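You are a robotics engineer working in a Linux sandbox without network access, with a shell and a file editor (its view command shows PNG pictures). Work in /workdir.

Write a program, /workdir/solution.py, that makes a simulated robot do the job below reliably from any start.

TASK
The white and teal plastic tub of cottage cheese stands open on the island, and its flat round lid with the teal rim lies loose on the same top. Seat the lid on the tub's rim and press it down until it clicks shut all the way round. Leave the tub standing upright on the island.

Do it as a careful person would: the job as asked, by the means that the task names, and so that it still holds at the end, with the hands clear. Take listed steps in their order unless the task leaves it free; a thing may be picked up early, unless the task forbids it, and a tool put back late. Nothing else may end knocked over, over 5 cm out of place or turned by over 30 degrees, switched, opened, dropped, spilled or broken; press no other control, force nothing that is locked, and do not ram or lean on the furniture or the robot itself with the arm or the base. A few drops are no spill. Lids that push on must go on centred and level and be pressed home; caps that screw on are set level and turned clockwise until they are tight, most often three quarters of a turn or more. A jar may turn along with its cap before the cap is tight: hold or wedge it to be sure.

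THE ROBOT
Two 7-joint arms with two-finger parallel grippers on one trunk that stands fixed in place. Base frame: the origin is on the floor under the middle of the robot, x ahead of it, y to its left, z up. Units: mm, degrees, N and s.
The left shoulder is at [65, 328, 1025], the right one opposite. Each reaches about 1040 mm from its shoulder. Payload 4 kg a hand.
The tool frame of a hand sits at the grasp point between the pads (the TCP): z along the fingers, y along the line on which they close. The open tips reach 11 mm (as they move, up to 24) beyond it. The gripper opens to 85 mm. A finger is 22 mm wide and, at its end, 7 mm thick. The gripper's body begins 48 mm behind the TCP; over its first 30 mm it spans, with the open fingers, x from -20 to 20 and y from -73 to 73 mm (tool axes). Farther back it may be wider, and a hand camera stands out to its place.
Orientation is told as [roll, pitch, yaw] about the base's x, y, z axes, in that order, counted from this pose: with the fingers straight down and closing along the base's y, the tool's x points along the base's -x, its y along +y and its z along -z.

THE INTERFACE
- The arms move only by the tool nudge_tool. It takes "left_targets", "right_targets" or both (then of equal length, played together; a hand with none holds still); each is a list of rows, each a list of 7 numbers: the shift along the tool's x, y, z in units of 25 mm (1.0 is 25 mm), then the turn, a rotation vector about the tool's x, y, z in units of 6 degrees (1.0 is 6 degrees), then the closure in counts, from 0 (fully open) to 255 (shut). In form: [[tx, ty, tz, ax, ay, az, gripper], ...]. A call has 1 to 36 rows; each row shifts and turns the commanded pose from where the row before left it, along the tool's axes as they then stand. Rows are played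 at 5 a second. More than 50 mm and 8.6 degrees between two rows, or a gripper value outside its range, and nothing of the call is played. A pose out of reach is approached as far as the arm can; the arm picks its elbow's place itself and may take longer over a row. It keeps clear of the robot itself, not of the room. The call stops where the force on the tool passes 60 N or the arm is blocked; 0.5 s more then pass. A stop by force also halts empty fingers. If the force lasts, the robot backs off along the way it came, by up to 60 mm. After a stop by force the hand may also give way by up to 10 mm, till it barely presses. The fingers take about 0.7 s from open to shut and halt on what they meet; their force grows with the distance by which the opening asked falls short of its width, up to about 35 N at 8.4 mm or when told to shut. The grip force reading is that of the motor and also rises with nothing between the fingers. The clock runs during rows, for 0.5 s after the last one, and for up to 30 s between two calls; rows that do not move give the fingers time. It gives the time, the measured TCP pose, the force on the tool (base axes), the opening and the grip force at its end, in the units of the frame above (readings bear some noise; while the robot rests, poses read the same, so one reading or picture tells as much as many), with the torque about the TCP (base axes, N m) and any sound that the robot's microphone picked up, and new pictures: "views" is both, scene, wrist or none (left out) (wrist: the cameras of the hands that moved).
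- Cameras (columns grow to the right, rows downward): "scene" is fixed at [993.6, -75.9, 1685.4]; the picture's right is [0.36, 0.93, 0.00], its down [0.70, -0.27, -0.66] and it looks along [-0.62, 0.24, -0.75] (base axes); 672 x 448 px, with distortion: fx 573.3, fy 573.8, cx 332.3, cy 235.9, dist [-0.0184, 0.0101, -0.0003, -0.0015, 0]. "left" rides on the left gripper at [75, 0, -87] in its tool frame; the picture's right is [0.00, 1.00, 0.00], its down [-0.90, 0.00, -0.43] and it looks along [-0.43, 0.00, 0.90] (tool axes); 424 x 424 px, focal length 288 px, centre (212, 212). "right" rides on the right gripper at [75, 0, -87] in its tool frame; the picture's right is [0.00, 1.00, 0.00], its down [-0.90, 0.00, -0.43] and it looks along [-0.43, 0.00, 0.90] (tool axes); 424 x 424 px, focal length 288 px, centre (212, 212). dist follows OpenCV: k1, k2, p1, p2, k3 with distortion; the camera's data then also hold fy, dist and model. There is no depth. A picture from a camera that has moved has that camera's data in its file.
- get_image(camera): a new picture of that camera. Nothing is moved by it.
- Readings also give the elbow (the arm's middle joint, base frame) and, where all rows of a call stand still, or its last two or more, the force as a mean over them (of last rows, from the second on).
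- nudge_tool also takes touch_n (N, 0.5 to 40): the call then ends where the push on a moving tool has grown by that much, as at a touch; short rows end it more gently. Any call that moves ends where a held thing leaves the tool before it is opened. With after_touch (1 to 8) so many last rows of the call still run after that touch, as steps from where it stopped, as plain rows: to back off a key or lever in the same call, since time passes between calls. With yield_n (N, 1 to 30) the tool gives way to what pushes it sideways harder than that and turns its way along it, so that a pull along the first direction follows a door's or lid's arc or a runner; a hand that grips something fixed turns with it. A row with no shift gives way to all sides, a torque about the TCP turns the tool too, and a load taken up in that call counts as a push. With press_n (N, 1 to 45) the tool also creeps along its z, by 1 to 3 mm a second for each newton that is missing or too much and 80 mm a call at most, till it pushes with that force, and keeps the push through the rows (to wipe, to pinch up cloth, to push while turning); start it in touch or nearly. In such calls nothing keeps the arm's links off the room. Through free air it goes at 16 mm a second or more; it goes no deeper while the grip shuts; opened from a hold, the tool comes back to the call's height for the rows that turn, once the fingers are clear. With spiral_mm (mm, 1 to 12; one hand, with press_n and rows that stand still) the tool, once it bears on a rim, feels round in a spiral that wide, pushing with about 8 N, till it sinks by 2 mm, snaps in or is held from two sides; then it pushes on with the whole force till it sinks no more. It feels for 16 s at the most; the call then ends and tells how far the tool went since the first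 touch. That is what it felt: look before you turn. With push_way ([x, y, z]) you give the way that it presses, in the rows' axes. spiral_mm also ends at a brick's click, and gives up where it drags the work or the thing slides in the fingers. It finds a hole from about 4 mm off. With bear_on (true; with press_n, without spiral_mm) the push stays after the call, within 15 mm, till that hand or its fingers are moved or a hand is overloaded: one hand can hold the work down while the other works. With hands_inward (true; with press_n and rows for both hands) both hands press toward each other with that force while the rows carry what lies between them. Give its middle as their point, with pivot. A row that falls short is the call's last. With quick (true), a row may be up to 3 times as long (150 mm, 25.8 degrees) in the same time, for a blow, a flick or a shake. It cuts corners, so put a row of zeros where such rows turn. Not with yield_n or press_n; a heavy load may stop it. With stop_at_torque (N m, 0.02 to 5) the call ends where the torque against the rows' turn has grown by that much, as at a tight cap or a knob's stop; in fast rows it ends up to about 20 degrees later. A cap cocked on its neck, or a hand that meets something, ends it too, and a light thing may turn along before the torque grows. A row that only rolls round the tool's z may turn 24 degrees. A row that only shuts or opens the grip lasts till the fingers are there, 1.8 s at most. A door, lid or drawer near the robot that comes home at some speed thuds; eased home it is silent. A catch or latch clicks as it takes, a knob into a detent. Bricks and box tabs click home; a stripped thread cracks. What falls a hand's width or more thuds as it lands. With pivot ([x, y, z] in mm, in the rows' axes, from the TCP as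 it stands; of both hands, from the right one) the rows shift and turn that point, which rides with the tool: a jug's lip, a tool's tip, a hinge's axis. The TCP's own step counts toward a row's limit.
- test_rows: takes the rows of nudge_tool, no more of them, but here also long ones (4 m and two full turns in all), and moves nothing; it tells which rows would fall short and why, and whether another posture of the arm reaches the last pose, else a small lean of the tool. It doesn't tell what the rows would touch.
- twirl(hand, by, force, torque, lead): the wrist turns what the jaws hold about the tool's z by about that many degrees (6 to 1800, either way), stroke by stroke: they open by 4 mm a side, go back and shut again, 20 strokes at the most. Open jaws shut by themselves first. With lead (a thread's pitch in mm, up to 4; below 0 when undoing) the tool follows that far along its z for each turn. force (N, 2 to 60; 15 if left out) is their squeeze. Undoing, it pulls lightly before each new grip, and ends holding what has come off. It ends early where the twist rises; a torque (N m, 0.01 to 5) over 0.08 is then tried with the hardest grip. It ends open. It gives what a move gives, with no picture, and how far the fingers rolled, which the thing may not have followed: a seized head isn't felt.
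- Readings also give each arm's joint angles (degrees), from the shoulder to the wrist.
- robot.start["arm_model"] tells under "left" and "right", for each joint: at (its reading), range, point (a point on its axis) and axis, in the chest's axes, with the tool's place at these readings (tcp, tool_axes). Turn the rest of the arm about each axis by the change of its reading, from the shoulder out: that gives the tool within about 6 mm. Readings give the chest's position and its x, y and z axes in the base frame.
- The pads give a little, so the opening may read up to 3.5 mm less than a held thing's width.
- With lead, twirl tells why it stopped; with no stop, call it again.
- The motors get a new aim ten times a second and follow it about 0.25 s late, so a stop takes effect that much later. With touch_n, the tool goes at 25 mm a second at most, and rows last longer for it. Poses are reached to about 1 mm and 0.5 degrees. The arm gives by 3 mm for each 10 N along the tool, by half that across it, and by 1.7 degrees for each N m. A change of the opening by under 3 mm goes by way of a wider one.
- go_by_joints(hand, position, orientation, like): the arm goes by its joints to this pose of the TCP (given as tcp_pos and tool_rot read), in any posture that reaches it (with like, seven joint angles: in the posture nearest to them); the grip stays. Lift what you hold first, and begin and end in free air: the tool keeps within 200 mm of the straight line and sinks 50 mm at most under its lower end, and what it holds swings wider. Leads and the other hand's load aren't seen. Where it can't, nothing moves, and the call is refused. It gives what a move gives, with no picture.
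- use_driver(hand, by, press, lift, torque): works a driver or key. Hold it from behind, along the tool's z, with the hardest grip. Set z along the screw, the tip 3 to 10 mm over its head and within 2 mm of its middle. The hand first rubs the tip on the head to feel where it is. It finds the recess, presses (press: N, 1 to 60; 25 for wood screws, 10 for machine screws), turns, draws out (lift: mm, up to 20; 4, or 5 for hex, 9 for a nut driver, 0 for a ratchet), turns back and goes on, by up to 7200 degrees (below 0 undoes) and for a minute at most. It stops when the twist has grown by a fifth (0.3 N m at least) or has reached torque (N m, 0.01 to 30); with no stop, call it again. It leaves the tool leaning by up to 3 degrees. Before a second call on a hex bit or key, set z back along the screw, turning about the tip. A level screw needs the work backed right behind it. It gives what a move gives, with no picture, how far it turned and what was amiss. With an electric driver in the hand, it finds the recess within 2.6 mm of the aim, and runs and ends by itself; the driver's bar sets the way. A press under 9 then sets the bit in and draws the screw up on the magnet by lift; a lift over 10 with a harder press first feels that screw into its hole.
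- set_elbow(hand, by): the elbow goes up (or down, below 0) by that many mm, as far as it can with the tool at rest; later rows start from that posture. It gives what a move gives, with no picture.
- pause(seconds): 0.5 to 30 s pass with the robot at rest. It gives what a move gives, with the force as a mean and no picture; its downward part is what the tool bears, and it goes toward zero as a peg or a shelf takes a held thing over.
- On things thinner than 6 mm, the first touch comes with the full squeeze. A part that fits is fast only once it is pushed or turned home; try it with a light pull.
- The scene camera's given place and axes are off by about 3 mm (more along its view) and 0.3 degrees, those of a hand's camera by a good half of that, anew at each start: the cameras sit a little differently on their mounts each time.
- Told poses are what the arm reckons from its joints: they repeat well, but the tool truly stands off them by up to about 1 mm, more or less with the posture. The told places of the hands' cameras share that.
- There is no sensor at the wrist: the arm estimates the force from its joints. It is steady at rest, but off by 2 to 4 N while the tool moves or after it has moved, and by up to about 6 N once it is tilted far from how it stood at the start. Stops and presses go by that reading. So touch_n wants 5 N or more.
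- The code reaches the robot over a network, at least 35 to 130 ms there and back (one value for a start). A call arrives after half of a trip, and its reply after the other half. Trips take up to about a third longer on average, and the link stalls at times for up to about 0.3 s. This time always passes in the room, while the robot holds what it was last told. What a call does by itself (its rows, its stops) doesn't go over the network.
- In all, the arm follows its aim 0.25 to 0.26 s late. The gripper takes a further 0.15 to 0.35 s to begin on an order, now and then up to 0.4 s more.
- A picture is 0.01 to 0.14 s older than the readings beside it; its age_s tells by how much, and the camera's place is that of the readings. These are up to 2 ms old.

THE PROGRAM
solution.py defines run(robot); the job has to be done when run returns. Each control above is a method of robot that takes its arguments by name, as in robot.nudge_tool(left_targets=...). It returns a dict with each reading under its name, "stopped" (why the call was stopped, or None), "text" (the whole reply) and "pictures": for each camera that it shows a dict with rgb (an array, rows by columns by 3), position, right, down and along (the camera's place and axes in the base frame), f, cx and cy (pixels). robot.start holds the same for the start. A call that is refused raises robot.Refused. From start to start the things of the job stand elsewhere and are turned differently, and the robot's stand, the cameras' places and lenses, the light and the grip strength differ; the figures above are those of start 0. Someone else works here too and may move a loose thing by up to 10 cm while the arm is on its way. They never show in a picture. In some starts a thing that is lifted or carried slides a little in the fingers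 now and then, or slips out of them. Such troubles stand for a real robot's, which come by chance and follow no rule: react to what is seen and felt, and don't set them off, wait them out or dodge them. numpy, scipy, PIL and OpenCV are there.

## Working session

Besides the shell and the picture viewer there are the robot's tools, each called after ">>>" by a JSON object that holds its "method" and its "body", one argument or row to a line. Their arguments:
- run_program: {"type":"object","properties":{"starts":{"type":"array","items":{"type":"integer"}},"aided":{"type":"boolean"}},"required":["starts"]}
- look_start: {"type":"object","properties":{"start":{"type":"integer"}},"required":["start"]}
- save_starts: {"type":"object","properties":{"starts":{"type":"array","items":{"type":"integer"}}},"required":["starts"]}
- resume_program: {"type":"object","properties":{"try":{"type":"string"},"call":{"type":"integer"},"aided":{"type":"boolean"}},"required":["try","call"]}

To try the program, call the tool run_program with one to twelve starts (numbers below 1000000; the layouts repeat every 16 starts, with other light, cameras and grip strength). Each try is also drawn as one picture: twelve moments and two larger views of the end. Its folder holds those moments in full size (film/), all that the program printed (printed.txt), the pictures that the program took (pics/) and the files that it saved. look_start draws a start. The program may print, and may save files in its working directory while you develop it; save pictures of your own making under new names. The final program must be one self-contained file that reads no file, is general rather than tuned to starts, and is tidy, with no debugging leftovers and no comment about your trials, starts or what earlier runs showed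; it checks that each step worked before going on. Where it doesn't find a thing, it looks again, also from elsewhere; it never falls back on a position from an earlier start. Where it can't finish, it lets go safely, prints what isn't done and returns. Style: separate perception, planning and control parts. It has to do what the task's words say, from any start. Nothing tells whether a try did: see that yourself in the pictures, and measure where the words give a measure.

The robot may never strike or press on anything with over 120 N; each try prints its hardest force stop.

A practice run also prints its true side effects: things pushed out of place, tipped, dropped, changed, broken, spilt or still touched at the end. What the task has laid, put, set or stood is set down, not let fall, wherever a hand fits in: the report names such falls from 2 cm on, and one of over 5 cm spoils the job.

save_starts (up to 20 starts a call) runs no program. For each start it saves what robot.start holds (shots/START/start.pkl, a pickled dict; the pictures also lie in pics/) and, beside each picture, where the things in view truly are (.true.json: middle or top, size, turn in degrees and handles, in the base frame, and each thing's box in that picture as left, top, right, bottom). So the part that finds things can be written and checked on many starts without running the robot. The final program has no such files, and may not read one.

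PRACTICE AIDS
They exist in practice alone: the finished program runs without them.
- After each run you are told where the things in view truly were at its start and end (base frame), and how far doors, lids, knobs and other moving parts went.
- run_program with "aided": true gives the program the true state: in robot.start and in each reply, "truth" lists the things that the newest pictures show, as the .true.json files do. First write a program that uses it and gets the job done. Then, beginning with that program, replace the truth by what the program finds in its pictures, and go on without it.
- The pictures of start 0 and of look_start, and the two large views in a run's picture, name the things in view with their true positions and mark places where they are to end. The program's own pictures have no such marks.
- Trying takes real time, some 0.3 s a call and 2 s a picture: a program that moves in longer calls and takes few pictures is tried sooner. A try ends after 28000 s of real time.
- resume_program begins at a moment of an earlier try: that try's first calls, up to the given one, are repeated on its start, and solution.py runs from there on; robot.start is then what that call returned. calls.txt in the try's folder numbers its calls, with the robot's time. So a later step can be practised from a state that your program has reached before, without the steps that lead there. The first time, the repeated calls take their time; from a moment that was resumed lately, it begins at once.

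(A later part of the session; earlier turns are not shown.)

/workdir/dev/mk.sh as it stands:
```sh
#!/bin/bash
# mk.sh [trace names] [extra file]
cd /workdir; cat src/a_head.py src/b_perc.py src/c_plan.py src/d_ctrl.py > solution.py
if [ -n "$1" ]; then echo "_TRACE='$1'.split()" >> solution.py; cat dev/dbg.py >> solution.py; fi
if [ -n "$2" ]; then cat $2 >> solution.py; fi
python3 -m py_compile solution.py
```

```bash
cd /workdir; cat src/c_plan.py
```

```text
# ----------------------------------------------------------------------------
# Planning
# ----------------------------------------------------------------------------

OVERHANG = 33.0         # how far the lid is drawn out over the island's edge
PINCH_STANDOFF = 40.0   # the pinch begins this far back
SWING_HEIGHT = 240.0    # above the island, for moves by the joints
CARRY_HEIGHT = TUB_HEIGHT + 55.0
ROOMY_REACH = 620.0     # from the shoulder; closer in, a level hand cramps the arm
HOOK_TILT = 11.5        # the lid slopes by this much as it is hooked on
HOOK_LEAD = 3.2         # its far skirt passes the far rim by this much
HOOK_DEPTH = 3.5        # and goes this far below it
LARGEST_DROOP = 36.0    # a lid that hangs lower in the fingers is pinched anew
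LAYING_PITCH = 22.0     # keeps the gripper's body off the island as the lid is laid down

Pose = namedtuple("Pose", "position axes")
Pinch = namedtuple("Pinch", "cost edge spot axes")


def axes_from(z_axis, y_hint):
    y_axis = y_hint - z_axis * (y_hint @ z_axis)
    y_axis = y_axis / length(y_axis)
    return np.column_stack([np.cross(y_axis, z_axis), y_axis, z_axis])


def overhead_axes(heading, lean):
    """Fingers down, leaning toward the heading, with the camera on the far side."""
    ahead, lean = direction(heading), np.radians(lean)
    return axes_from(ahead * np.sin(lean) - UP * np.cos(lean), np.cross(ahead, UP))


def sideways_axes(heading, pitch, y_up):
    """Fingers along the heading, one above the other."""
    pitch = np.radians(pitch)
    return axes_from(direction(heading) * np.cos(pitch) - UP * np.sin(pitch), UP * y_up)


def fingertip_offset(axes):
    """From the TCP to the middle of the lowest edge of the shut, leaning fingertips."""
    return axes @ np.array([-FINGER_HALF_WIDTH * np.sign(axes[2, 0]), 0.0, TIP_REACH])


def by_size(limit, step):
    """0, +step, -step, ... up to the limit."""
    return sorted(np.arange(-limit, limit + step / 2, step), key=lambda v: abs(v - 0.01))


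class ArmModel:
    """An arm's geometry, for postures with the elbow on top."""

    def __init__(self, model, chest):
        self.angles = np.array(model["at"])
        self.limits = np.array(model["range"])
        self.points = np.array(model["point"]) + chest
        self.joint_axes = np.array(model["axis"])
        self.tool = Pose(np.array(model["tcp"]) + chest, np.array(model["tool_axes"]).T)
        self.shoulder = self.points[1]
        self.upper_arm, self.forearm, self.hand = length(
            np.diff([self.points[1], self.points[3], self.points[5], self.tool.position], axis=0))

    def heading_to(self, point):
        return heading_of(point - self.shoulder)

    def reaches(self, pose):
        """Quick test, with margins, of stretch, wrist bend and room by the trunk."""
        wrist = pose.position - self.hand * pose.axes[:, 2]
        span = wrist - self.shoulder
        stretch = length(span)
        if not 285 < stretch < self.upper_arm + self.forearm - 22:
            return False
        if span[0] < 90 or length(level(span)) < 150:
            return False
        along, _, upward = axes_from(span / stretch, UP).T[[2, 0, 1]]
        near = (self.upper_arm ** 2 - self.forearm ** 2 + stretch ** 2) / (2 * stretch)
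        elbow = self.shoulder + near * along + np.sqrt(self.upper_arm ** 2 - near ** 2) * upward
        return (wrist - elbow) @ pose.axes[:, 2] > self.forearm * np.cos(np.radians(110))

    def forward(self, angles):
        """The tool's pose, and the joints' points and axes."""
        turns = Rotation.from_rotvec(self.joint_axes * (angles - self.angles)[:, None],
                                     degrees=True).as_matrix()
        rotation, shift, points, axes = np.eye(3), np.zeros(3), [], []
        for turn, point, axis in zip(turns, self.points, self.joint_axes):
            points.append(rotation @ point + shift)
            axes.append(rotation @ axis)
            shift = shift + rotation @ (point - turn @ point)
            rotation = rotation @ turn
        tool = Pose(rotation @ self.tool.position + shift, rotation @ self.tool.axes)
        return tool, np.array(points), np.array(axes)

    def posture(self, pose):
        """Joint angles with the elbow on top and the wrist bent the plain way, or None."""
        bend = 1 if pose.axes[2, 2] < -0.3 else -1
        for roll in (-80, 80):
            angles = np.array([0, 20, 0, 80, 0, 60 * bend, roll], float)
            for _ in range(80):
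                tool, points, axes = self.forward(angles)
                error = np.r_[(pose.position - tool.position) / 300,
                              Rotation.from_matrix(pose.axes @ tool.axes.T).as_rotvec()]
                if np.abs(error).max() < 1e-3:
                    break
                jacobian = np.vstack([np.cross(axes, tool.position - points).T / 300, axes.T])
                jacobian[:, 2] = 0
                step = np.degrees(jacobian.T @ np.linalg.solve(
                    jacobian @ jacobian.T + 1e-3 * np.eye(6), error))
                angles += step * min(1.0, 20 / np.abs(step).max())
            else:
                continue
            if angles[5] * bend < 0:
                angles[4:] = angles[4] + 180, -angles[5], angles[6] + 180
            angles = (angles + 180) % 360 - 180
            if np.all((angles > self.limits[:, 0] + 2) & (angles < self.limits[:, 1] - 2)):
                return angles
        return None


def plan_look(model, target, distance):
    """A pose whose camera looks at the target from as nearly above as the arm allows."""
    lean = np.radians(CAMERA_LEAN)
    sight = np.array([-np.sin(lean), 0.0, np.cos(lean)])
    for slant in (*range(0, 48, 3), -5, -10, -15, -20):
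        axes = overhead_axes(model.heading_to(target), CAMERA_LEAN + slant)
        pose = Pose(target - axes @ (sight * distance + CAMERA_PLACE), axes)
        if model.reaches(pose):
            return pose
    raise Setback("no pose to look from is in reach")


def plan_parking(model, height):
    """A pose out to the arm's own side, clear of the other arm's work."""
    side = np.sign(model.shoulder[1])
    return Pose(at_height(model.shoulder + [400, 130 * side, 0], height),
                overhead_axes(10 * side, 35))


def clears_tub(pose, rim):
    """Whether the shut gripper and its camera stay off the tub."""
    hull = np.array([[x * half_x + shift, y * half_y, z] for shift, half_x, half_y, z in
                     ((0, 12, 20, 0), (0, 20, 45, -40), (0, 25, 55, -65), (0, 40, 45, -90),
                      (0, 45, 45, -150), (75, 18, 45, -85))
                     for x in (-1, 0, 1) for y in (-1, 0, 1)])
    offsets = pose.position + hull @ pose.axes.T - rim
    return not np.any((length(level(offsets)) < TUB_RADIUS + 12) & (offsets[:, 2] < 8))


def plan_fingertip(model, points, rim=None, most_lean=65):
    """Axes with which the shut fingertips get to all these points, as upright as may be."""
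    for lean in (*range(15, most_lean + 1, 5), -15):
        for turn in by_size(80, 20):
            axes = overhead_axes(model.heading_to(points[0]) + turn, lean)
            poses = [Pose(point - fingertip_offset(axes), axes) for point in points]
            if all(model.reaches(pose) and (rim is None or clears_tub(pose, rim))
                   for pose in poses):
                return axes
    raise Setback("the fingertips cannot get at the lid")


def points_round(middle):
    """Where to press round the lid, close enough in not to tip the tub."""
    return middle + (TUB_FOOT_RADIUS - 11) * direction(np.arange(0.0, 360.0, 90.0))


def nudge_end(axes, rim, way):
    """Where the hand is once the side of its shut fingertips has pushed the lid to the middle."""
    across, sideways = np.abs(way @ axes[:, :2])
    slanted = (FINGER_HALF_WIDTH + LID_HEIGHT / 2 * abs(axes[2, 0])) / axes[2, 2] ** 2
    bulge = slanted * across + FINGER_THICKNESS * sideways
    return rim - (LID_RADIUS + bulge) * way - (TIP_REACH - 11) * axes[:, 2]


def pinch_pose(middle, axes, back=0.0, lift=0.0):
    """The pose that pinches a lid with this middle, or one behind and above it."""
    reach = LID_RADIUS - PINCH_DEPTH + TIP_REACH + back
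    return Pose(middle - reach * axes[:, 2] + lift * UP, axes)


def spot_at_edge(edge, near):
    """Where the middle of a lid lies that overhangs the edge, next to a point."""
    return near + edge.inward * (edge.offset + LID_RADIUS - OVERHANG - near @ edge.inward)


def way_is_free(start, end, rim):
    """Whether a sliding lid passes the tub, or at least leaves it straight away."""
    way, to_tub = level(end - start), level(rim - start)
    nearest = np.clip(to_tub @ way / max(way @ way, 1.0), 0, 1)
    return nearest < 0.01 or length(to_tub - nearest * way) > LID_RADIUS + TUB_RADIUS + 20


def plan_pinch(model, edges, middle, rim):
    """The nearest place on an edge where this arm can pinch the lid, or None.

    Its cost grows with the way there, the wrist's bend, and a tub close to the shoulder.
    """
    cramp = 4 * max(ROOMY_REACH - length(level(rim - model.shoulder)), 0)
    options = []
    for edge in edges:
        along = np.cross(UP, edge.inward)
        for shift in by_size(400, 20):
            spot = spot_at_edge(edge, middle + shift * along)
            if (edge.first + 50 < spot @ along < edge.last - 50 and way_is_free(middle, spot, rim)
                    and all(spot @ other.inward - other.offset > 80
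                            for other in edges if other is not edge)):
                options += [(length(spot - middle) + 2 * abs(turn), edge, spot, turn)
                            for turn in by_size(15, 7.5)]
    for cost, edge, spot, turn in sorted(options, key=lambda option: option[0]):
        choices = []
        for y_up in (1, -1):
            axes = sideways_axes(heading_of(edge.inward) + turn, 0, y_up)
            poses = [pinch_pose(spot, axes, back, lift) for back in (PINCH_STANDOFF, 0)
                     for lift in (SWING_HEIGHT, CARRY_HEIGHT / 2, 0)]
            if all(model.reaches(pose) and clears_tub(pose, rim) for pose in poses):
                angles = model.posture(poses[0])
                if angles is not None:
                    strain = 3 * max(abs(angles[5]) - 85, 0)
                    pinch = Pinch(cost + strain + cramp, edge, spot, axes)
                    choices.append((abs(angles[6]), pinch))
        if choices:
            return min(choices, key=lambda choice: choice[0])[1]
    return None


def plan_lift(model, pinch, rim):
    """Places for the hand that take the lid in from the edge, low, and then up."""
    position, axes = pinch
    middle = pinched_lid(pinch, 0)[0]
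    for inward in (100, 70, 40, 20, 0):
        low = position + inward * axes[:, 2] + 70 * UP
        high = low + (CARRY_HEIGHT - 70) * UP
        if inward == 0 or (way_is_free(middle, middle + inward * axes[:, 2], rim) and all(
                model.reaches(Pose(place, axes)) for place in (low, high))):
            return position + 15 * UP, low, high


def hooked_middle(rim, normal):
    """Where the middle of a sloping lid is when its skirt hooks over the far rim."""
    ahead = direction(heading_of(normal))
    downhill = np.cross(np.cross(UP, ahead), normal)
    far_skirt = rim + (TUB_RADIUS + HOOK_LEAD) * ahead - HOOK_DEPTH * UP
    return far_skirt - SKIRT_RADIUS * downhill + LID_HEIGHT / 2 * normal


def plan_hook(model, rim, y_up, droop):
    """The pose that hooks the held lid on, with room to arrive and to slide out."""
    side = -np.sign(model.shoulder[1])
    pitch = np.clip(HOOK_TILT - droop, -12, 30)
    for turn in sorted(range(-40, 75, 5), key=lambda turn: abs(turn - 1)):
        axes = sideways_axes(model.heading_to(rim) + turn * side, pitch, y_up)
        middle, normal = pinched_lid(Pose(np.zeros(3), axes), droop)
        position = hooked_middle(rim, normal) - middle
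        if all(model.reaches(Pose(position - back * axes[:, 2] + lift * UP, axes))
               for back, lift in ((0, 0), (0, 40), (80, 0))):
            return Pose(position, axes)
    raise Setback("the tub is out of the carrying hand's reach")


def plan_approach(model, start, hook, height):
    """A pose beside the tub, on the way from start if the arm can go that way."""
    ahead = heading_of(hook.axes[:, 2])
    coming = (heading_of(hook.position - start) - ahead + 180) % 360 - 180
    for turn in sorted(range(-120, 121, 10), key=lambda turn: abs(turn - coming)):
        beside = at_height(hook.position - 115 * direction(ahead + turn), height)
        if model.reaches(Pose(beside, hook.axes)):
            return Pose(beside, hook.axes)
    raise Setback("the carrying hand cannot get up to the tub")


def plan_carry(model, start, goal):
    """The poses of a straight way, or of one that arches where the arm has no room."""
    turn = Rotation.from_matrix(goal.axes @ start.axes.T).as_rotvec()
    axes = Rotation.from_rotvec(turn / 2).as_matrix() @ start.axes
    for lift in range(0, 200, 20):
        halfway = Pose((start.position + goal.position) / 2 + lift * UP, axes)
        if model.reaches(halfway):
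            return [halfway, goal] if lift else [goal]
    return [goal]
```

```bash
cd /workdir; sed -n 1,360p src/d_ctrl.py
```

```text
# ----------------------------------------------------------------------------
# Control
# ----------------------------------------------------------------------------

OPEN, AJAR, LOOSE, SHUT = 0, 160, 211, 255
FINGERS_DOWN = np.diag([-1.0, 1.0, -1.0])
DRAG_FORCE = 13.0       # slides the lid over the island
SEAT_FORCE = 12.0       # slides it into its seat on the rim
PRESS_FORCE = 24.0
HARD_PRESS_FORCE = 38.0
DRAG_SLACK = 7.0        # the fingertips give by this much before the lid follows
LONGEST_STROKE = 130.0
ATTEMPTS = 6


class Link:
    """Calls the robot, and keeps its newest readings and whether a click was heard."""

    def __init__(self, robot):
        self.robot = robot
        self.readings = dict(robot.start)
        self.clicked = False

    def call(self, control, **arguments):
        try:
            reply = getattr(self.robot, control)(**arguments)
        except self.robot.Refused as refusal:
            raise Setback(f"{control} was refused: {refusal}") from refusal
        self.readings.update(reply)
        self.clicked |= any(sound in str(reply.get("heard")) for sound in ("snap", "click"))
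        return reply

    def picture(self, camera):
        return self.call("get_image", camera=camera)["pictures"][camera]


class Arm:
    """Moves one arm to poses. Rows count from the commanded pose, kept here as aim."""

    def __init__(self, link, side):
        self.link, self.side = link, side
        start = link.robot.start
        self.model = ArmModel(start["arm_model"][side], np.array(start["chest position"]))
        self.aim = self.pose
        self.closure = OPEN

    def _reading(self, name):
        return np.array(self.link.readings[f"{self.side}_{name}"], float)

    @property
    def pose(self):
        turn = Rotation.from_euler("xyz", self._reading("tool_rot"), degrees=True)
        return Pose(self._reading("tcp_pos"), turn.as_matrix() @ FINGERS_DOWN)

    @property
    def gap(self):
        return float(self._reading("finger_gap"))

    @property
    def wrist_roll(self):
        """The last joint's angle, as a turn about the tool's z."""
        sense = np.sign(self.model.joint_axes[-1] @ self.model.tool.axes[:, 2])
        return sense * self._reading("joint angles")[-1]

    @property
    def fingertip(self):
        position, axes = self.pose
        return position + fingertip_offset(axes)

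    @property
    def is_sideways(self):
        return abs(self.aim.axes[2, 1]) > 0.5

    @property
    def y_up(self):
        return np.sign(self.aim.axes[2, 1])

    @property
    def holds_lid(self):
        return self.closure == SHUT and abs(self.gap - LID_HEIGHT) < 4.5

    def view(self):
        return View(self.link.picture(self.side), self.pose, self.gap)

    def _rows(self, goal, step):
        shift = goal.position - self.aim.position
        turn = Rotation.from_matrix(self.aim.axes.T @ goal.axes).as_rotvec(degrees=True)
        count = int(np.ceil(max(length(shift) / step, length(turn) / 6, 1)))
        stages = Rotation.from_rotvec(np.outer(np.arange(count) / count, turn), degrees=True)
        return [[*map(float, (self.aim.axes @ stage).T @ shift / count / 25),
                 *map(float, turn / count / 6), self.closure] for stage in stages.as_matrix()]

    def _still(self, count):
        return [[0.0] * 6 + [self.closure]] * count

    def _play(self, rows, goal, **options):
        """Play rows that lead to the goal. Gives why they ended early, or None."""
        for first in range(0, len(rows), 36):
            reply = self.link.call("nudge_tool", **{f"{self.side}_targets": rows[first:first + 36]},
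                                   **options)
            trouble = reply["stopped"] or next(
                (f"{name}: {reply[name]}" for name in reply if "out of reach" in name), None)
            if trouble:
                self.aim = self.pose
                return trouble
        self.aim = goal
        return None

    def try_move(self, position, axes=None, step=35.0):
        """Go in a straight line, step mm to a row. Gives what hindered it, or None."""
        goal = Pose(position, self.aim.axes if axes is None else axes)
        return self._play(self._rows(goal, step), goal)

    def move(self, position, axes=None, step=35.0):
        trouble = self.try_move(position, axes, step)
        if trouble:
            raise Setback(f"the {self.side} hand did not get there ({trouble})")

    def move_by(self, shift, step=35.0):
        self.move(self.aim.position + shift, step=step)

    def move_exactly(self, position, step):
        """Move, then take out what the readings show to be left."""
        self.move_by(position - self.pose.position, step)
        for _ in range(3):
            error = position - self.pose.position
            if length(error) < 0.7 or length(error) > 3.5:
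                break
            self.move_by(0.8 * error)

    def carry(self, goal):
        for pose in plan_carry(self.model, self.aim, goal):
            self.move(*pose, step=25.0)

    def roll_over(self):
        """Half a turn about the fingers, briskly, through the middle of the wrist's range."""
        row = [0.0] * 5 + [float(-np.copysign(180 / 8 / 6, self.wrist_roll)), self.closure]
        trouble = self._play([row] * 8, Pose(self.aim.position, self.aim.axes * [-1, -1, 1]))
        if trouble:
            raise Setback(f"the {self.side} hand did not roll over ({trouble})")

    def swing(self, goal):
        """Go by the joints into the posture with the elbow on top."""
        angles = self.model.posture(goal)
        if angles is None:
            raise Setback(f"the {self.side} arm has no posture for its next pose")
        told = Rotation.from_matrix(goal.axes @ FINGERS_DOWN).as_euler("xyz", degrees=True)
        reply = self.link.call("go_by_joints", hand=self.side, position=goal.position.tolist(),
                               orientation=told.tolist(), like=angles.tolist())
        self.aim = self.pose
        if reply["stopped"] or length(self.aim.position - goal.position) > 10:
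            raise Setback(f"the {self.side} arm did not swing round ({reply['stopped']})")

    def grip(self, closure):
        if closure != self.closure:
            self.closure = closure
            self._play(self._still(6), self.aim)

    def touch_down(self, depth):
        """Lower the hand by depth at the most. Gives whether it met something."""
        goal = Pose(self.aim.position - depth * UP, self.aim.axes)
        trouble = self._play(self._rows(goal, 2.0), goal, touch_n=6)
        self.aim = self.pose
        return "force" in trouble if trouble else self.aim.position[2] > goal.position[2] + 4

    def bear_down(self, force, shift=None, **options):
        """Push straight down with a force, and keep it through a level shift."""
        options.update(press_n=force, push_way=(self.aim.axes.T @ -UP).tolist())
        if shift is None:
            return self._play(self._still(8), self.aim, **options)
        goal = Pose(self.aim.position + shift, self.aim.axes)
        return self._play(self._rows(goal, min(6.0, length(shift) / 4)), goal, **options)

    def lift_off(self, force, clearance):
        """Rise straight up from a push, whose aim lies below the hand, until clear."""
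        height = self.pose.position[2] + clearance
        rise = clearance + 1.1 * force
        for _ in range(4):
            self.try_move(self.aim.position + rise * UP, step=10.0)
            rise = height - self.pose.position[2]
            if rise < clearance / 3:
                self.aim = Pose(at_height(self.aim.position, self.pose.position[2]), self.aim.axes)
                return
        raise Setback(f"the {self.side} hand did not lift off")


class Job:
    """The steps of the job, each checked before the next."""

    def __init__(self, robot):
        self.link = Link(robot)
        self.arms = [Arm(self.link, side) for side in ("right", "left")]
        self.start_height = min(arm.pose.position[2] for arm in self.arms)
        self.overhead = {arm: False for arm in self.arms}
        self.survey = []        # the wide views of this attempt
        self.table = None       # the height of the island's top
        self.table_felt = False
        self.rim = None         # the middle of the tub's rim
        self.watcher = None     # the hand whose camera placed the rim
        self.picked_at = None   # where the held lid was pinched
        self.hold_retried = False

    # Getting about.

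    def other(self, arm):
        return self.arms[arm is self.arms[0]]

    def nearer(self, point):
        return min(self.arms, key=lambda arm: length(point - arm.model.shoulder))

    @property
    def safe_height(self):
        return self.start_height if self.table is None else self.table + SWING_HEIGHT

    def rise(self, arm, height):
        """Go up, drawing in toward the shoulder where the arm is at its length."""
        position, axes = arm.aim
        if position[2] < height - 25:
            inward = -direction(arm.model.heading_to(position))
            goals = [Pose(at_height(position, height) + back * inward, axes)
                     for back in range(0, 200, 20)]
            arm.try_move(*next((goal for goal in goals if arm.model.reaches(goal)), goals[0]))

    def go_overhead(self, arm, goal):
        """Bring a hand to a fingers-down pose in the air above the things."""
        if self.overhead[arm]:
            if self.table is not None and length(level(goal.position - arm.aim.position)) > 100:
                self.rise(arm, self.table + CARRY_HEIGHT)
            if arm.try_move(*goal) is None:
                return
        self.rise(arm, self.safe_height)
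        if goal.position[2] >= self.safe_height:
            arm.swing(goal)
        else:
            arm.swing(plan_parking(arm.model, self.safe_height + 60))
            arm.move(*goal)
        self.overhead[arm] = True

    def park(self, arm):
        goal = plan_parking(arm.model, self.safe_height + 60)
        if length(goal.position - arm.aim.position) > 40:
            self.go_overhead(arm, goal)

    def look(self, arm, target, distance):
        self.go_overhead(arm, plan_look(arm.model, target, distance))
        arm.grip(OPEN)
        return arm.view()

    def scene_view(self):
        return View(self.link.picture("scene"))

    def search_views(self, arms):
        """Views of the space before the robot, from one place after another."""
        for arm in arms:
            if len(arms) > 1:
                self.park(self.other(arm))
            for turn, reach in ((30, 650), (0, 750), (55, 800), (60, 500), (-20, 550)):
                way = direction(-turn * np.sign(arm.model.shoulder[1]))
                target = at_height(arm.model.shoulder + reach * way, self.safe_height - SWING_HEIGHT)
                try:
                    yield self.look(arm, target, 450)
                except Setback:
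                    continue

    # Finding things.

    def lid_in(self, view):
        """The lid in a view, if it is at the height of the island or of the tub's rim."""
        lid = find_lid(view)
        if lid is None or self.table is None:
            return lid
        top = min((self.table + LID_HEIGHT, self.table + TUB_HEIGHT + LID_RISE),
                  key=lambda height: abs(height - lid.top[2]))
        if abs(top - lid.top[2]) > 15 + 0.1 * (view.origin[2] - top):
            return None
        return Lid(view.slide_to_height(lid.top, top), lid.face_up)

    def is_on_tub(self, lid):
        return lid.top[2] > self.table + TUB_HEIGHT / 2

    def locate_lid(self):
        """Find the lid, and confirm it from above."""
        def views():
            yield from self.survey[:]
            yield self.scene_view()
            yield from self.search_views(self.arms)

        self.survey = [arm.view() for arm in self.arms]
        for view in views():
            lid = self.lid_in(view)
            if lid is None or not 150 < length(level(lid.top)) < 1150:
                continue
            arm = self.nearer(lid.top)
            self.park(self.other(arm))
            for distance in (460, 260):
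                if lid is not None:
                    self.survey.append(self.look(arm, lid.top, distance))
                    lid = self.lid_in(self.survey[-1])
            if lid is not None:
                if self.table is None:
                    self.table = lid.top[2] - LID_HEIGHT
                return lid
        raise Setback("the lid is nowhere to be seen")

    def spot_tub(self, views):
        """Where the tub seems to be, best guess first."""
        return tub_candidates([self.scene_view(), *views], self.table)

    def locate_tub(self, arm):
        """Find the tub's rim from above. The hand stays there to watch."""
        def guesses():
            if self.rim is not None:
                yield at_height(self.rim, self.table + TUB_HEIGHT)
            yield from self.spot_tub([hand.view() for hand in self.arms])
            for view in self.search_views([arm]):
                yield from self.spot_tub([view])[:2]

        for guess in guesses():
            for distance in (250, 280, 230):
                try:
                    view = self.look(arm, guess, distance)
                except Setback:
                    break
                rim = self.tub_in(view, guess)
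                if rim is not None and length(rim - guess) < 30:
                    self.rim, self.watcher = rim, arm
                    return
                if rim is None and distance > 250:
                    break
                guess = guess if rim is None else rim
        raise Setback("the tub is nowhere to be seen")

    def tub_in(self, view, guess):
        rim = fit_tub(view, guess)
        if rim is None:
            fits = (fit_tub(view, place) for place in tub_candidates([view], self.table))
            rim = next((fit for fit in fits if fit is not None), None)
        return rim

    # The steps.

    def choose_pinch(self, lid):
        """Pick the hand, and the place on the island's edge, for the pinch."""
        middle = at_height(lid.top, self.table + LID_HEIGHT / 2)
        for view in chain([None], self.search_views(self.arms)):
            if view is not None:
                self.survey.append(view)
            tubs = self.spot_tub(self.survey)
            if not tubs:
                continue
            self.rim = tubs[0]
            edges = find_edges(self.survey, self.table, middle, 480, 4.0)
            plans = [(plan_pinch(arm.model, edges, middle, self.rim), arm) for arm in self.arms]
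            plans = [plan for plan in plans if plan[0] is not None]
            if plans:
                return min(plans, key=lambda plan: plan[0].cost)
        raise Setback("found no edge where a hand can pinch the lid")

    def drag(self, arm, lid, shift, inward):
        """Slide the lid under the shut fingertips. Does nothing if it has been moved."""
```

```bash
cd /workdir; sed -n 360,700p src/d_ctrl.py; cat dev/dbg.py
```

```text
        """Slide the lid under the shut fingertips. Does nothing if it has been moved."""
        start = lid.top + 10 * inward
        axes = plan_fingertip(arm.model, [start, start + shift, start + 40 * UP], self.rim)
        arm.grip(SHUT)
        tip = fingertip_offset(axes)
        arm.move(start - tip + 75 * UP, axes)
        arm.move(start - tip + 25 * UP, step=20.0)
        seen = self.lid_in(arm.view())
        if seen is not None and length(seen.top - lid.top) > 15:
            return
        if not arm.touch_down(60.0):
            raise Setback("the fingertips did not meet the lid")
        arm.bear_down(DRAG_FORCE)
        felt = arm.fingertip[2] - LID_HEIGHT
        trouble = arm.bear_down(DRAG_FORCE, shift * (1 + DRAG_SLACK / length(shift)))
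        arm.lift_off(DRAG_FORCE, 30.0)
        if trouble:
            raise Setback(f"the lid did not slide ({trouble})")
        return felt

    def slide_to_edge(self, arm, lid, pinch):
        """Draw the lid out over the edge, stroke by stroke. Gives its middle."""
        edge, spot = pinch.edge, pinch.spot
        expected, felt = lid.top, None
        for _ in range(10):
            view = self.look(arm, expected, 260)
            lid = self.lid_in(view)
            if lid is None or length(lid.top - expected) > 45:
                raise Setback("the lid is no longer where it was")
            followed = felt is not None and length(lid.top - expected) < 20
            if followed and lid.face_up and not self.table_felt:
                self.table, self.table_felt = felt, True
                lid = self.lid_in(view) or lid
            shift = level(spot - lid.top)
            if length(shift) > LONGEST_STROKE:
                shift *= min(LONGEST_STROKE, length(shift) - 70) / length(shift)
            else:
                edge = self.confirm_edge(view, edge, spot)
                spot = spot_at_edge(edge, spot)
                shift = level(spot - lid.top)
                short = -shift @ edge.inward
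                if (self.table_felt or followed) and -4 < short < 6 and length(shift) < 25:
                    return at_height(lid.top, self.table + LID_HEIGHT / 2), lid.face_up
            felt = self.drag(arm, lid, shift, edge.inward)
            expected = lid.top + (0 if felt is None else shift)
        raise Setback("the lid would not come to the edge")

    def confirm_edge(self, view, edge, spot):
        """The planned edge as a close view shows it."""
        for seen in find_edges([view], self.table, spot + 40 * edge.inward, 190, 1.5):
            if (seen.inward @ edge.inward > 0.99
                    and length(spot_at_edge(seen, spot) - spot_at_edge(edge, spot)) < 25):
                return seen
        raise Setback("the island's edge is not where it seemed to be")

    def pick_up(self, arm, middle, face_up, axes):
        """Pinch the overhanging lid and lift it, once the other hand sees the tub."""
        self.rise(arm, self.safe_height)
        self.overhead[arm] = False
        arm.swing(pinch_pose(middle, axes, PINCH_STANDOFF, SWING_HEIGHT))
        arm.grip(AJAR)
        arm.move(*pinch_pose(middle, axes, PINCH_STANDOFF, 90))
        self.locate_tub(self.other(arm))
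        plan_hook(arm.model, self.rim, 1, 0)

        view = arm.view()
        if share_above(view, view.teal, middle + UP * LID_HEIGHT / 2, LID_RADIUS - 7, 0.15) < 0.5:
            raise Setback("the lid is no longer at the edge")
        arm.move(*pinch_pose(middle, axes, PINCH_STANDOFF), step=20.0)
        arm.move(*pinch_pose(middle, axes), step=8.0)
        arm.grip(SHUT)
        self.picked_at = arm.aim
        if not arm.holds_lid:
            raise Setback("the pinch missed the lid")
        for place, step in zip(plan_lift(arm.model, arm.aim, self.rim), (6.0, 18.0, 25.0)):
            arm.move(place, step=step)
        if not face_up:
            arm.roll_over()
        self.check_held(arm)

    def check_held(self, arm):
        if not arm.holds_lid:
            raise Setback("the lid has slipped out of the fingers")

    def droop(self, arm):
        """How far the held lid droops in the fingers."""
        self.check_held(arm)
        droop = fit_droop(arm.view(), arm.pose)
        if droop is None or droop > LARGEST_DROOP:
            raise Setback("the lid sits badly in the fingers")
        return droop

    def stand_back(self, arm, place):
        """Take the carrying hand back above a place, level and turned as at its pinch."""
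        height = self.table + CARRY_HEIGHT + 30
        heading = heading_of(self.picked_at.axes[:, 2])
        self.rise(arm, height)
        arm.carry(Pose(at_height(place, height), sideways_axes(heading, 0, arm.y_up)))

    def hook_pose(self, arm, droop):
        return plan_hook(arm.model, self.rim, arm.y_up, droop)

    def bring_to_tub(self, arm):
        """Carry the lid up to the tub. Gives a view that shows the tub still there."""
        for _ in range(3):
            hook = self.hook_pose(arm, self.droop(arm))
            arm.carry(plan_approach(arm.model, arm.aim.position, hook, self.table + CARRY_HEIGHT))
            self.check_held(arm)
            view = self.look(self.watcher, self.rim, 250)
            rim = fit_tub(view, self.rim)
            if rim is not None:
                self.rim = rim
                return view
            self.stand_back(arm, plan_lift(arm.model, self.picked_at, self.rim)[-1])
            self.locate_tub(self.watcher)
        raise Setback("the tub does not stay in place")

    def hook_error(self, arm, droop):
        """From the held lid to its hooked place, as the other hand sees it."""
        middle, normal = pinched_lid(arm.pose, droop)
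        to_label = (LID_HEIGHT / 2 - LABEL_DEPTH) * normal
        view = self.watcher.view()
        label = fit_label(view, middle + to_label, 11.0, normal)
        if label is None:
            seen = find_lid(view)
            label = seen and fit_label(view, view.slide_to_height(seen.top, middle[2]), 6.0, normal)
        if label is None:
            raise Setback("the held lid cannot be seen")
        return hooked_middle(self.rim, normal) + to_label - label.centre

    def line_up(self, arm):
        """Hold the lid just above its hooked place. Gives the way down, if it held steady."""
        droop = self.droop(arm)
        hook = self.hook_pose(arm, droop)
        arm.move(hook.position + 30 * UP, hook.axes, step=15.0)
        for tries in range(6):
            if abs(self.droop(arm) - droop) > 3:
                arm.move(at_height(arm.aim.position, self.table + CARRY_HEIGHT + 10), step=10.0)
                return None
            error = self.hook_error(arm, droop)
            if abs(error[2] + 10) < 3 and length(level(error)) < 1.0 + 0.3 * tries:
                return error
            arm.move_exactly(arm.pose.position + error + 10 * UP, step=4.0)
        raise Setback("the lid would not line up with the tub")

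    def hook_on(self, arm, open_tub):
        """Set the lid's far skirt over the rim, loosen the fingers and slide them out."""
        way_down = next((way for way in (self.line_up(arm) for _ in range(4)) if way is not None),
                        None)
        if way_down is None:
            raise Setback("the lid keeps shifting in the fingers")
        arm.move_exactly(arm.pose.position + way_down, step=2.0)
        self.check_held(arm)
        if tub_emerged(open_tub, self.watcher.view(), self.rim, arm.aim.axes[:, 2]):
            raise Setback("the tub is no longer under the lid")
        arm.grip(LOOSE)
        out = -arm.aim.axes[:, 2]
        out[2] = max(out[2], 0.16)
        arm.move_by((PINCH_DEPTH + 15) * out, step=2.0)
        arm.move_by(45 * out, step=15.0)
        self.stand_back(arm, self.picked_at.position)

    def lid_on_tub(self):
        """The middle of the lid's top, seen from where the rim was seen."""
        lid = self.lid_in(self.look(self.watcher, self.rim, 250))
        if lid is None or not self.is_on_tub(lid) or not lid.face_up:
            raise Setback("the lid does not lie on the tub")
        if length(level(lid.top - self.rim)) > TUB_RADIUS - 7:
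            # No lid balances that far out, so the tub has been moved along with it.
            self.rim = at_height(lid.top, self.rim[2])
        return lid.top

    def reach_over(self, top, axes=None):
        """Hold the shut fingertips over the lid on the tub."""
        arm = self.watcher
        if axes is None:
            axes = plan_fingertip(arm.model, [top + UP * 50, *points_round(top)])
        arm.grip(SHUT)
        arm.move(top - fingertip_offset(axes) + 25 * UP, axes, step=20.0)
        seen = self.lid_in(arm.view())
        if seen is not None and length(seen.top - top) > 15:
            raise Setback("the tub is no longer where it was")

    def press_at(self, point):
        """Press on the lid with a force that only grows, so that it goes right home."""
        arm = self.watcher
        arm.move(point - fingertip_offset(arm.aim.axes) + 10 * UP, step=15.0)
        arm.try_move(arm.aim.position - 12.5 * UP, step=2.5)
        arm.bear_down(PRESS_FORCE)
        if abs(arm.fingertip[2] - point[2]) > 9:
            raise Setback("the fingertips did not meet the lid on the tub")

    def nudge_to_middle(self, shift):
        """Push a lid that lies off the middle by its edge, which rises as it comes in."""
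        arm, way = self.watcher, shift / length(shift)
        end = nudge_end(arm.aim.axes, self.rim, way)
        start = end - (length(shift) + 9) * (way + 0.35 * UP)
        arm.move(at_height(start, arm.aim.position[2]), step=20.0)
        arm.move_exactly(start, step=8.0)
        arm.move(arm.aim.position + end - start, step=2.0)
        arm.move_by(-8 * way, step=8.0)
        arm.move_by(50 * UP, step=15.0)

    def slide_into_seat(self, shift):
        """Work a lid that rides on the rim over to the middle, without letting up."""
        arm, way = self.watcher, shift / length(shift)
        arm.bear_down(SEAT_FORCE)
        start = arm.pose.position
        for _ in range(int(length(shift) / 2) + 5):
            arm.bear_down(SEAT_FORCE, 2 * way)
            if self.link.clicked or (arm.pose.position - start) @ way > length(shift):
                break
        arm.bear_down(PRESS_FORCE)

    def centre_lid(self):
        """Nudge the lid to the tub's middle, if the arm gets behind it. Gives its top."""
        top = self.lid_on_tub()
        for tolerance in (1.0, 5.0, 5.0):
            shift = level(self.rim - top)
            if length(shift) < tolerance:
                break
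            behind = top - (LID_RADIUS + 25) * shift / length(shift)
            try:
                axes = plan_fingertip(self.watcher.model, [top + 25 * UP, behind + 25 * UP],
                                      most_lean=40)
            except Setback:
                break
            self.reach_over(top, axes)
            self.nudge_to_middle(shift)
            top = self.lid_on_tub()
        if length(level(self.rim - top)) > 12:
            raise Setback("the lid would not go to the middle of the tub")
        return top

    def press_shut(self):
        """Centre the lid and press its middle until it clicks."""
        arm = self.watcher
        for tries in range(4):
            top = self.centre_lid()
            shift = level(self.rim - top)
            self.reach_over(top)
            self.press_at(top)
            if not self.link.clicked and length(shift) > 0.8:
                self.slide_into_seat(shift)
            if not self.link.clicked and tries > 0:
                arm.bear_down(PRESS_FORCE, spiral_mm=6)
            if not self.link.clicked:
                arm.bear_down(HARD_PRESS_FORCE)
            arm.lift_off(PRESS_FORCE, 30.0)
            if self.link.clicked:
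                return
        raise Setback("the lid did not click")

    def press_round(self):
        """Press the lid all the way round, and feel that it is level."""
        arm = self.watcher
        top = self.lid_on_tub()
        self.reach_over(top)
        heights = []
        for point in points_round(top):
            self.press_at(point)
            heights.append(arm.fingertip[2])
            arm.lift_off(PRESS_FORCE, 12.0)
        arm.move_by(30 * UP)
        if np.ptp(heights) > 2.0:
            raise Setback("the lid is not down all the way round")

    # The whole job.

    def carrier(self):
        return next((arm for arm in self.arms if arm.holds_lid), None)

    def attempt(self):
        """Do what is left of the job, from whatever state things are in."""
        arm = self.carrier()
        if arm is None:
            lid = self.locate_lid()
            if self.watcher is None or not self.is_on_tub(lid):
                pinch, arm = self.choose_pinch(lid)
                self.park(self.other(arm))
                middle, face_up = self.slide_to_edge(arm, lid, pinch)
                self.pick_up(arm, middle, face_up, pinch.axes)
            else:
                self.park(self.other(self.watcher))
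        if arm is not None:
            self.hook_on(arm, self.bring_to_tub(arm))
        if not self.link.clicked:
            self.press_shut()
        self.press_round()
        self.lid_on_tub()

    def withdraw(self):
        """Take both hands up and away from whatever they were at, the upper one first."""
        for arm in self.arms:
            if not arm.is_sideways:
                self.rise(arm, self.safe_height + 60)
        for arm in self.arms:
            if arm.is_sideways:
                if not arm.holds_lid:
                    arm.grip(AJAR)
                    arm.try_move(arm.aim.position - 55 * arm.aim.axes[:, 2], step=10.0)
                self.rise(arm, self.table + CARRY_HEIGHT + 30)

    def put_back(self, arm):
        """Lay the held lid down on the island, further in than it was picked up."""
        place = plan_lift(arm.model, self.picked_at, self.rim)[-1]
        self.park(self.other(arm))
        self.stand_back(arm, place)
        axes = sideways_axes(heading_of(arm.aim.axes[:, 2]), LAYING_PITCH, arm.y_up)
        arm.move(at_height(place, self.table + 80), axes, step=15.0)
        arm.touch_down(45.0)
        arm.grip(LOOSE)
        arm.move_by(-45 * axes[:, 2], step=4.0)
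        self.rise(arm, self.table + CARRY_HEIGHT + 30)

    def recover(self, last):
        """Withdraw. A lid that is still held gets one more try before it is laid down."""
        self.withdraw()
        if self.carrier() is not None and (last or self.hold_retried):
            self.put_back(self.carrier())
        self.hold_retried = self.carrier() is not None


def run(robot):
    job = Job(robot)
    for attempt in range(1, ATTEMPTS + 1):
        try:
            job.attempt()
            print("The lid is shut all round and the tub stands on the island.")
            return
        except Setback as setback:
            print(f"Setback: {setback}.")
        with suppress(Setback):
            job.recover(last=attempt == ATTEMPTS)
    if job.link.clicked:
        print("Not done: the lid clicked, but could not be confirmed shut all round.")
    else:
        print("Not done: the lid is not shut on the tub.")


# ---- dev only ----
np.set_printoptions(precision=1, suppress=True, linewidth=200)
_last={}
_call0=Link.call
def _watch(self,control,**a):
    r=_call0(self,control,**a)
    for q in r.get('truth',[]):
        if q['name'] in('lid','dairy tub'):
            c=np.array(q['centre']);o=_last.get(q['name'])
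            if o is not None and q['name']!='lid' and length(c-o['centre'])>6: print('   >> TUB MOVED',o['centre'],c,self.readings['t'])
            _last[q['name']]=q
    if r.get('heard'): print('   heard',r['heard'],r['t'],{k:v for k,v in a.items() if k in('press_n','touch_n','spiral_mm')})
    st=r.get('stopped')
    if st and 'as much as was asked' not in st: print('   stop',r['t'],st[:130])
    for k in r:
        if 'out of reach' in k: print('   reach',r['t'],k[:5],str(r[k])[:120])
    return r
Link.call=_watch
def _truth(job):
    return ' '.join(f"{k[-3:]}{[int(v) for v in q['centre']]}t{q['tilt']}" for k,q in sorted(_last.items()))
def _wrap(name):
    f=getattr(Job,name)
    def g(self,*a,**k):
        try: r=f(self,*a,**k)
        except Setback as e:
            print('!!',self.link.readings['t'],name,e,_truth(self));raise
        o=r
        if name=='choose_pinch': o=(r[1].side,round(r[0].cost),r[0].spot.round().tolist(),round(heading_of(r[0].axes[:,2])),int(r[0].axes[2,1]))
        if name=='locate_lid': o=(r.top,r.face_up)
        if name=='lid_on_tub': o=r-self.rim
        if name=='press_at': o=(round(self.watcher.fingertip[2],1),self.watcher._reading('wrist_force'))
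        if name=='drag' and r: o=round(r,1)
        if name in('locate_tub','bring_to_tub'): o=self.rim
        if name=='hook_on': o=self.other(self.watcher)._reading('joint angles').round()
        print(f"{self.link.readings['t']:.0f}",name,o,_truth(self));return r
    setattr(Job,name,g)
for _n in _TRACE: _wrap(_n)
```

```bash
cd /workdir; dev/mk.sh "choose_pinch nudge_to_middle slide_into_seat put_back press_round"; tail -3 solution.py; awk 'length>100{print FILENAME": "FNR}' src/*.py; python3 -m pyflakes --version; python3 -m flake8 --version; python3 -m pycodestyle --version
```

```text
        print(f"{self.link.readings['t']:.0f}",name,o,_truth(self));return r
    setattr(Job,name,g)
for _n in _TRACE: _wrap(_n)
src/d_ctrl.py: 259
python3.13: No module named pyflakes
python3.13: No module named flake8
python3.13: No module named pycodestyle
```

>>> {"method": "run_program", "body": {
  "starts": [28,29,30,31,32,33,34,35,36,37,38,39],
  "aided": true
}}

```text
start 28: the program ran to its end; ended at 179 s after 112 calls; force stops 0; side effects: none; picture: runs/048_start28/film.png
truly, at the start (base frame, mm): dairy tub middle [696.0, 301.0, 969.0], turned 74.0 degrees; lid middle [643.0, -64.0, 919.0], turned -45.0 degrees
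truly, at the end (base frame, mm): dairy tub middle [696.0, 301.0, 969.0], turned 74.0 degrees; lid middle [696.0, 301.0, 1022.0], turned -43.0 degrees
truly, parts that move: island cupboard right door turns from 0 (shut) to 95 (open) degrees: 0 at the start, 0 to 0 on the way, 0 at the end
18 choose_pinch ('right', 76, [625.0, -138.0, 912.0], 45, 1) tub[696, 301, 969]t0 lid[643, -64, 919]t0
124 nudge_to_middle None tub[696, 301, 969]t0 lid[696, 301, 1023]t0
   heard snap 138.0 {'press_n': 24.0}
174 press_round None tub[696, 301, 969]t0 lid[696, 301, 1022]t0
The lid is shut all round and the tub stands on the island.

start 29: the program ran to its end; ended at 159 s after 100 calls; force stops 0; side effects: none; picture: runs/048_start29/film.png
truly, at the start (base frame, mm): dairy tub middle [691.0, 120.0, 969.0], turned -14.0 degrees; lid middle [644.0, -134.0, 919.0], turned -45.0 degrees
truly, at the end (base frame, mm): dairy tub middle [691.0, 120.0, 969.0], turned -13.0 degrees; lid middle [691.0, 120.0, 1022.0], turned -54.0 degrees
truly, parts that move: island cupboard right door turns from 0 (shut) to 95 (open) degrees: 0 at the start, 0 to 0 on the way, 0 at the end
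18 choose_pinch ('right', 69, [610.0, -194.0, 914.0], 45, 1) tub[691, 120, 969]t0 lid[644, -134, 919]t0
   heard snap 118.0 {'press_n': 24.0}
155 press_round None tub[691, 120, 969]t0 lid[691, 120, 1022]t0
The lid is shut all round and the tub stands on the island.

start 30: the program ran to its end; ended at 181 s after 113 calls; force stops 0; side effects: none; picture: runs/048_start30/film.png
truly, at the start (base frame, mm): dairy tub middle [804.0, 260.0, 969.0], turned -49.0 degrees; lid middle [643.0, -64.0, 919.0], turned -45.0 degrees
truly, at the end (base frame, mm): dairy tub middle [805.0, 260.0, 969.0], turned -49.0 degrees; lid middle [805.0, 260.0, 1022.0], turned -57.0 degrees
truly, parts that move: island cupboard right door turns from 0 (shut) to 95 (open) degrees: 0 at the start, 0 to 0 on the way, 0 at the end
18 choose_pinch ('right', 77, [628.0, -140.0, 916.0], 46, 1) tub[804, 260, 969]t0 lid[643, -64, 919]t0
126 nudge_to_middle None tub[804, 260, 969]t0 lid[804, 259, 1023]t0
   heard snap 139.1 {'press_n': 24.0}
176 press_round None tub[805, 260, 969]t0 lid[805, 260, 1022]t0
The lid is shut all round and the tub stands on the island.

start 31: the program ran to its end; ended at 186 s after 116 calls; force stops 0; side effects: none; picture: runs/048_start31/film.png
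truly, at the start (base frame, mm): dairy tub middle [769.0, 249.0, 969.0], turned 175.0 degrees; lid middle [714.0, -134.0, 919.0], turned -45.0 degrees
truly, at the end (base frame, mm): dairy tub middle [770.0, 249.0, 969.0], turned 175.0 degrees; lid middle [770.0, 249.0, 1022.0], turned -50.0 degrees
truly, parts that move: island cupboard right door turns from 0 (shut) to 95 (open) degrees: 0 at the start, 0 to 0 on the way, 0 at the end
19 choose_pinch ('right', 66, [666.0, -181.0, 917.0], 45, 1) tub[769, 249, 969]t0 lid[714, -134, 919]t0
130 nudge_to_middle None tub[769, 249, 969]t0 lid[769, 249, 1023]t0
   heard snap 143.2 {'press_n': 24.0}
181 press_round None tub[770, 249, 969]t0 lid[770, 249, 1022]t0
The lid is shut all round and the tub stands on the island.

start 32: the program ran to its end; ended at 159 s after 101 calls; force stops 0; side effects: none; picture: runs/048_start32/film.png
truly, at the start (base frame, mm): dairy tub middle [709.0, 247.0, 969.0], turned 84.0 degrees; lid middle [643.0, -64.0, 919.0], turned -45.0 degrees
truly, at the end (base frame, mm): dairy tub middle [709.0, 248.0, 969.0], turned 84.0 degrees; lid middle [709.0, 248.0, 1022.0], turned -51.0 degrees
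truly, parts that move: island cupboard right door turns from 0 (shut) to 95 (open) degrees: 0 at the start, 0 to 0 on the way, 0 at the end
17 choose_pinch ('right', 78, [625.0, -139.0, 918.0], 45, 1) tub[709, 247, 969]t0 lid[643, -64, 919]t0
   heard snap 119.8 {'press_n': 24.0}
156 press_round None tub[709, 248, 969]t0 lid[709, 248, 1022]t0
The lid is shut all round and the tub stands on the island.

start 33: the program ran to its end; ended at 163 s after 102 calls; force stops 0; side effects: none; picture: runs/048_start33/film.png
truly, at the start (base frame, mm): dairy tub middle [498.0, 257.0, 969.0], turned -131.0 degrees; lid middle [679.0, -99.0, 919.0], turned -45.0 degrees
truly, at the end (base frame, mm): dairy tub middle [498.0, 257.0, 969.0], turned -131.0 degrees; lid middle [498.0, 257.0, 1022.0], turned -37.0 degrees
truly, parts that move: island cupboard right door turns from 0 (shut) to 95 (open) degrees: 0 at the start, 0 to 0 on the way, 0 at the end
18 choose_pinch ('right', 66, [632.0, -147.0, 917.0], 45, 1) tub[498, 257, 969]t0 lid[679, -99, 919]t0
   heard snap 121.0 {'press_n': 24.0}
159 press_round None tub[498, 257, 969]t0 lid[498, 257, 1022]t0
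The lid is shut all round and the tub stands on the island.

start 34: the program ran to its end; ended at 177 s after 114 calls; force stops 0; side effects: none; picture: runs/048_start34/film.png
truly, at the start (base frame, mm): dairy tub middle [479.0, 175.0, 969.0], turned 15.0 degrees; lid middle [643.0, -64.0, 919.0], turned -45.0 degrees
truly, at the end (base frame, mm): dairy tub middle [479.0, 174.0, 969.0], turned 15.0 degrees; lid middle [479.0, 174.0, 1022.0], turned -17.0 degrees
truly, parts that move: island cupboard right door turns from 0 (shut) to 95 (open) degrees: 0 at the start, 0 to 0 on the way, 0 at the end
17 choose_pinch ('right', 77, [626.0, -139.0, 914.0], 45, 1) tub[479, 175, 969]t0 lid[643, -64, 919]t0
123 nudge_to_middle None tub[479, 174, 969]t0 lid[479, 174, 1023]t0
   heard snap 136.2 {'press_n': 24.0}
173 press_round None tub[479, 174, 969]t0 lid[479, 174, 1022]t0
The lid is shut all round and the tub stands on the island.

start 35: the program ran to its end; ended at 157 s after 100 calls; force stops 0; side effects: none; picture: runs/048_start35/film.png
truly, at the start (base frame, mm): dairy tub middle [545.0, 59.0, 969.0], turned -99.0 degrees; lid middle [679.0, -99.0, 919.0], turned -45.0 degrees
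truly, at the end (base frame, mm): dairy tub middle [546.0, 59.0, 969.0], turned -99.0 degrees; lid middle [546.0, 59.0, 1022.0], turned -26.0 degrees
truly, parts that move: island cupboard right door turns from 0 (shut) to 95 (open) degrees: 0 at the start, 0 to 0 on the way, 0 at the end
18 choose_pinch ('right', 67, [634.0, -145.0, 919.0], 45, 1) tub[545, 59, 969]t0 lid[679, -99, 919]t0
   heard snap 116.2 {'press_n': 24.0}
153 press_round None tub[546, 59, 969]t0 lid[546, 59, 1022]t0
The lid is shut all round and the tub stands on the island.

start 36: the program ran to its end; ended at 189 s after 123 calls; force stops 0; side effects: none; picture: runs/048_start36/film.png
truly, at the start (base frame, mm): dairy tub middle [774.0, 223.0, 969.0], turned -83.0 degrees; lid middle [679.0, -170.0, 919.0], turned -45.0 degrees
truly, at the end (base frame, mm): dairy tub middle [775.0, 223.0, 969.0], turned -82.0 degrees; lid middle [775.0, 223.0, 1022.0], turned -52.0 degrees; large paddle board middle [1008.0, 556.0, 922.0], turned -99.0 degrees
truly, parts that move: island cupboard right door turns from 0 (shut) to 95 (open) degrees: 0 at the start, 0 to 0 on the way, 0 at the end
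18 choose_pinch ('right', 75, [661.0, -243.0, 917.0], 45, 1) tub[774, 223, 969]t0 lid[679, -170, 919]t0
Setback: the fingertips cannot get at the lid.
25 choose_pinch ('right', 64, [633.0, -215.0, 917.0], 46, 1) tub[774, 223, 969]t0 lid[679, -170, 919]t0
134 nudge_to_middle None tub[774, 223, 969]t0 lid[774, 223, 1023]t0
   heard snap 147.3 {'press_n': 24.0}
185 press_round None tub[775, 223, 969]t0 lid[775, 223, 1022]t0
The lid is shut all round and the tub stands on the island.

start 37: the program ran to its end; ended at 143 s after 90 calls; force stops 0; side effects: none; picture: runs/048_start37/film.png
truly, at the start (base frame, mm): dairy tub middle [637.0, 131.0, 969.0], turned -118.0 degrees; lid middle [714.0, -134.0, 919.0], turned -45.0 degrees
truly, at the end (base frame, mm): dairy tub middle [637.0, 131.0, 969.0], turned -118.0 degrees; lid middle [637.0, 131.0, 1022.0], turned -52.0 degrees
truly, parts that move: island cupboard right door turns from 0 (shut) to 95 (open) degrees: 0 at the start, 0 to 0 on the way, 0 at the end
18 choose_pinch ('right', 67, [669.0, -179.0, 915.0], 46, 1) tub[637, 131, 969]t0 lid[714, -134, 919]t0
   heard snap 101.4 {'press_n': 24.0}
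138 press_round None tub[637, 131, 969]t0 lid[637, 131, 1022]t0
The lid is shut all round and the tub stands on the island.

start 38: the program ran to its end; ended at 155 s after 99 calls; force stops 0; side effects: none; picture: runs/048_start38/film.png
truly, at the start (base frame, mm): dairy tub middle [544.0, 95.0, 969.0], turned -35.0 degrees; lid middle [679.0, -169.0, 919.0], turned -45.0 degrees
truly, at the end (base frame, mm): dairy tub middle [545.0, 95.0, 969.0], turned -35.0 degrees; lid middle [545.0, 95.0, 1022.0], turned -27.0 degrees
truly, parts that move: island cupboard right door turns from 0 (shut) to 95 (open) degrees: 0 at the start, 0 to 0 on the way, 0 at the end
18 choose_pinch ('right', 65, [632.0, -216.0, 917.0], 45, 1) tub[544, 95, 969]t0 lid[679, -169, 919]t0
102 nudge_to_middle None tub[544, 95, 969]t0 lid[544, 95, 1023]t0
   heard snap 114.8 {'press_n': 24.0}
151 press_round None tub[545, 95, 969]t0 lid[545, 95, 1022]t0
The lid is shut all round and the tub stands on the island.

start 39: the program ran to its end; ended at 167 s after 103 calls; force stops 0; side effects: none; picture: runs/048_start39/film.png
truly, at the start (base frame, mm): dairy tub middle [737.0, 262.0, 969.0], turned -162.0 degrees; lid middle [714.0, -134.0, 919.0], turned -45.0 degrees
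truly, at the end (base frame, mm): dairy tub middle [737.0, 262.0, 969.0], turned -162.0 degrees; lid middle [737.0, 262.0, 1022.0], turned -49.0 degrees
truly, parts that move: island cupboard right door turns from 0 (shut) to 95 (open) degrees: 0 at the start, 0 to 0 on the way, 0 at the end
18 choose_pinch ('right', 66, [666.0, -180.0, 921.0], 45, 1) tub[737, 262, 969]t0 lid[714, -134, 919]t0
   heard snap 125.2 {'press_n': 24.0}
163 press_round None tub[737, 262, 969]t0 lid[737, 262, 1022]t0
The lid is shut all round and the tub stands on the island.
```

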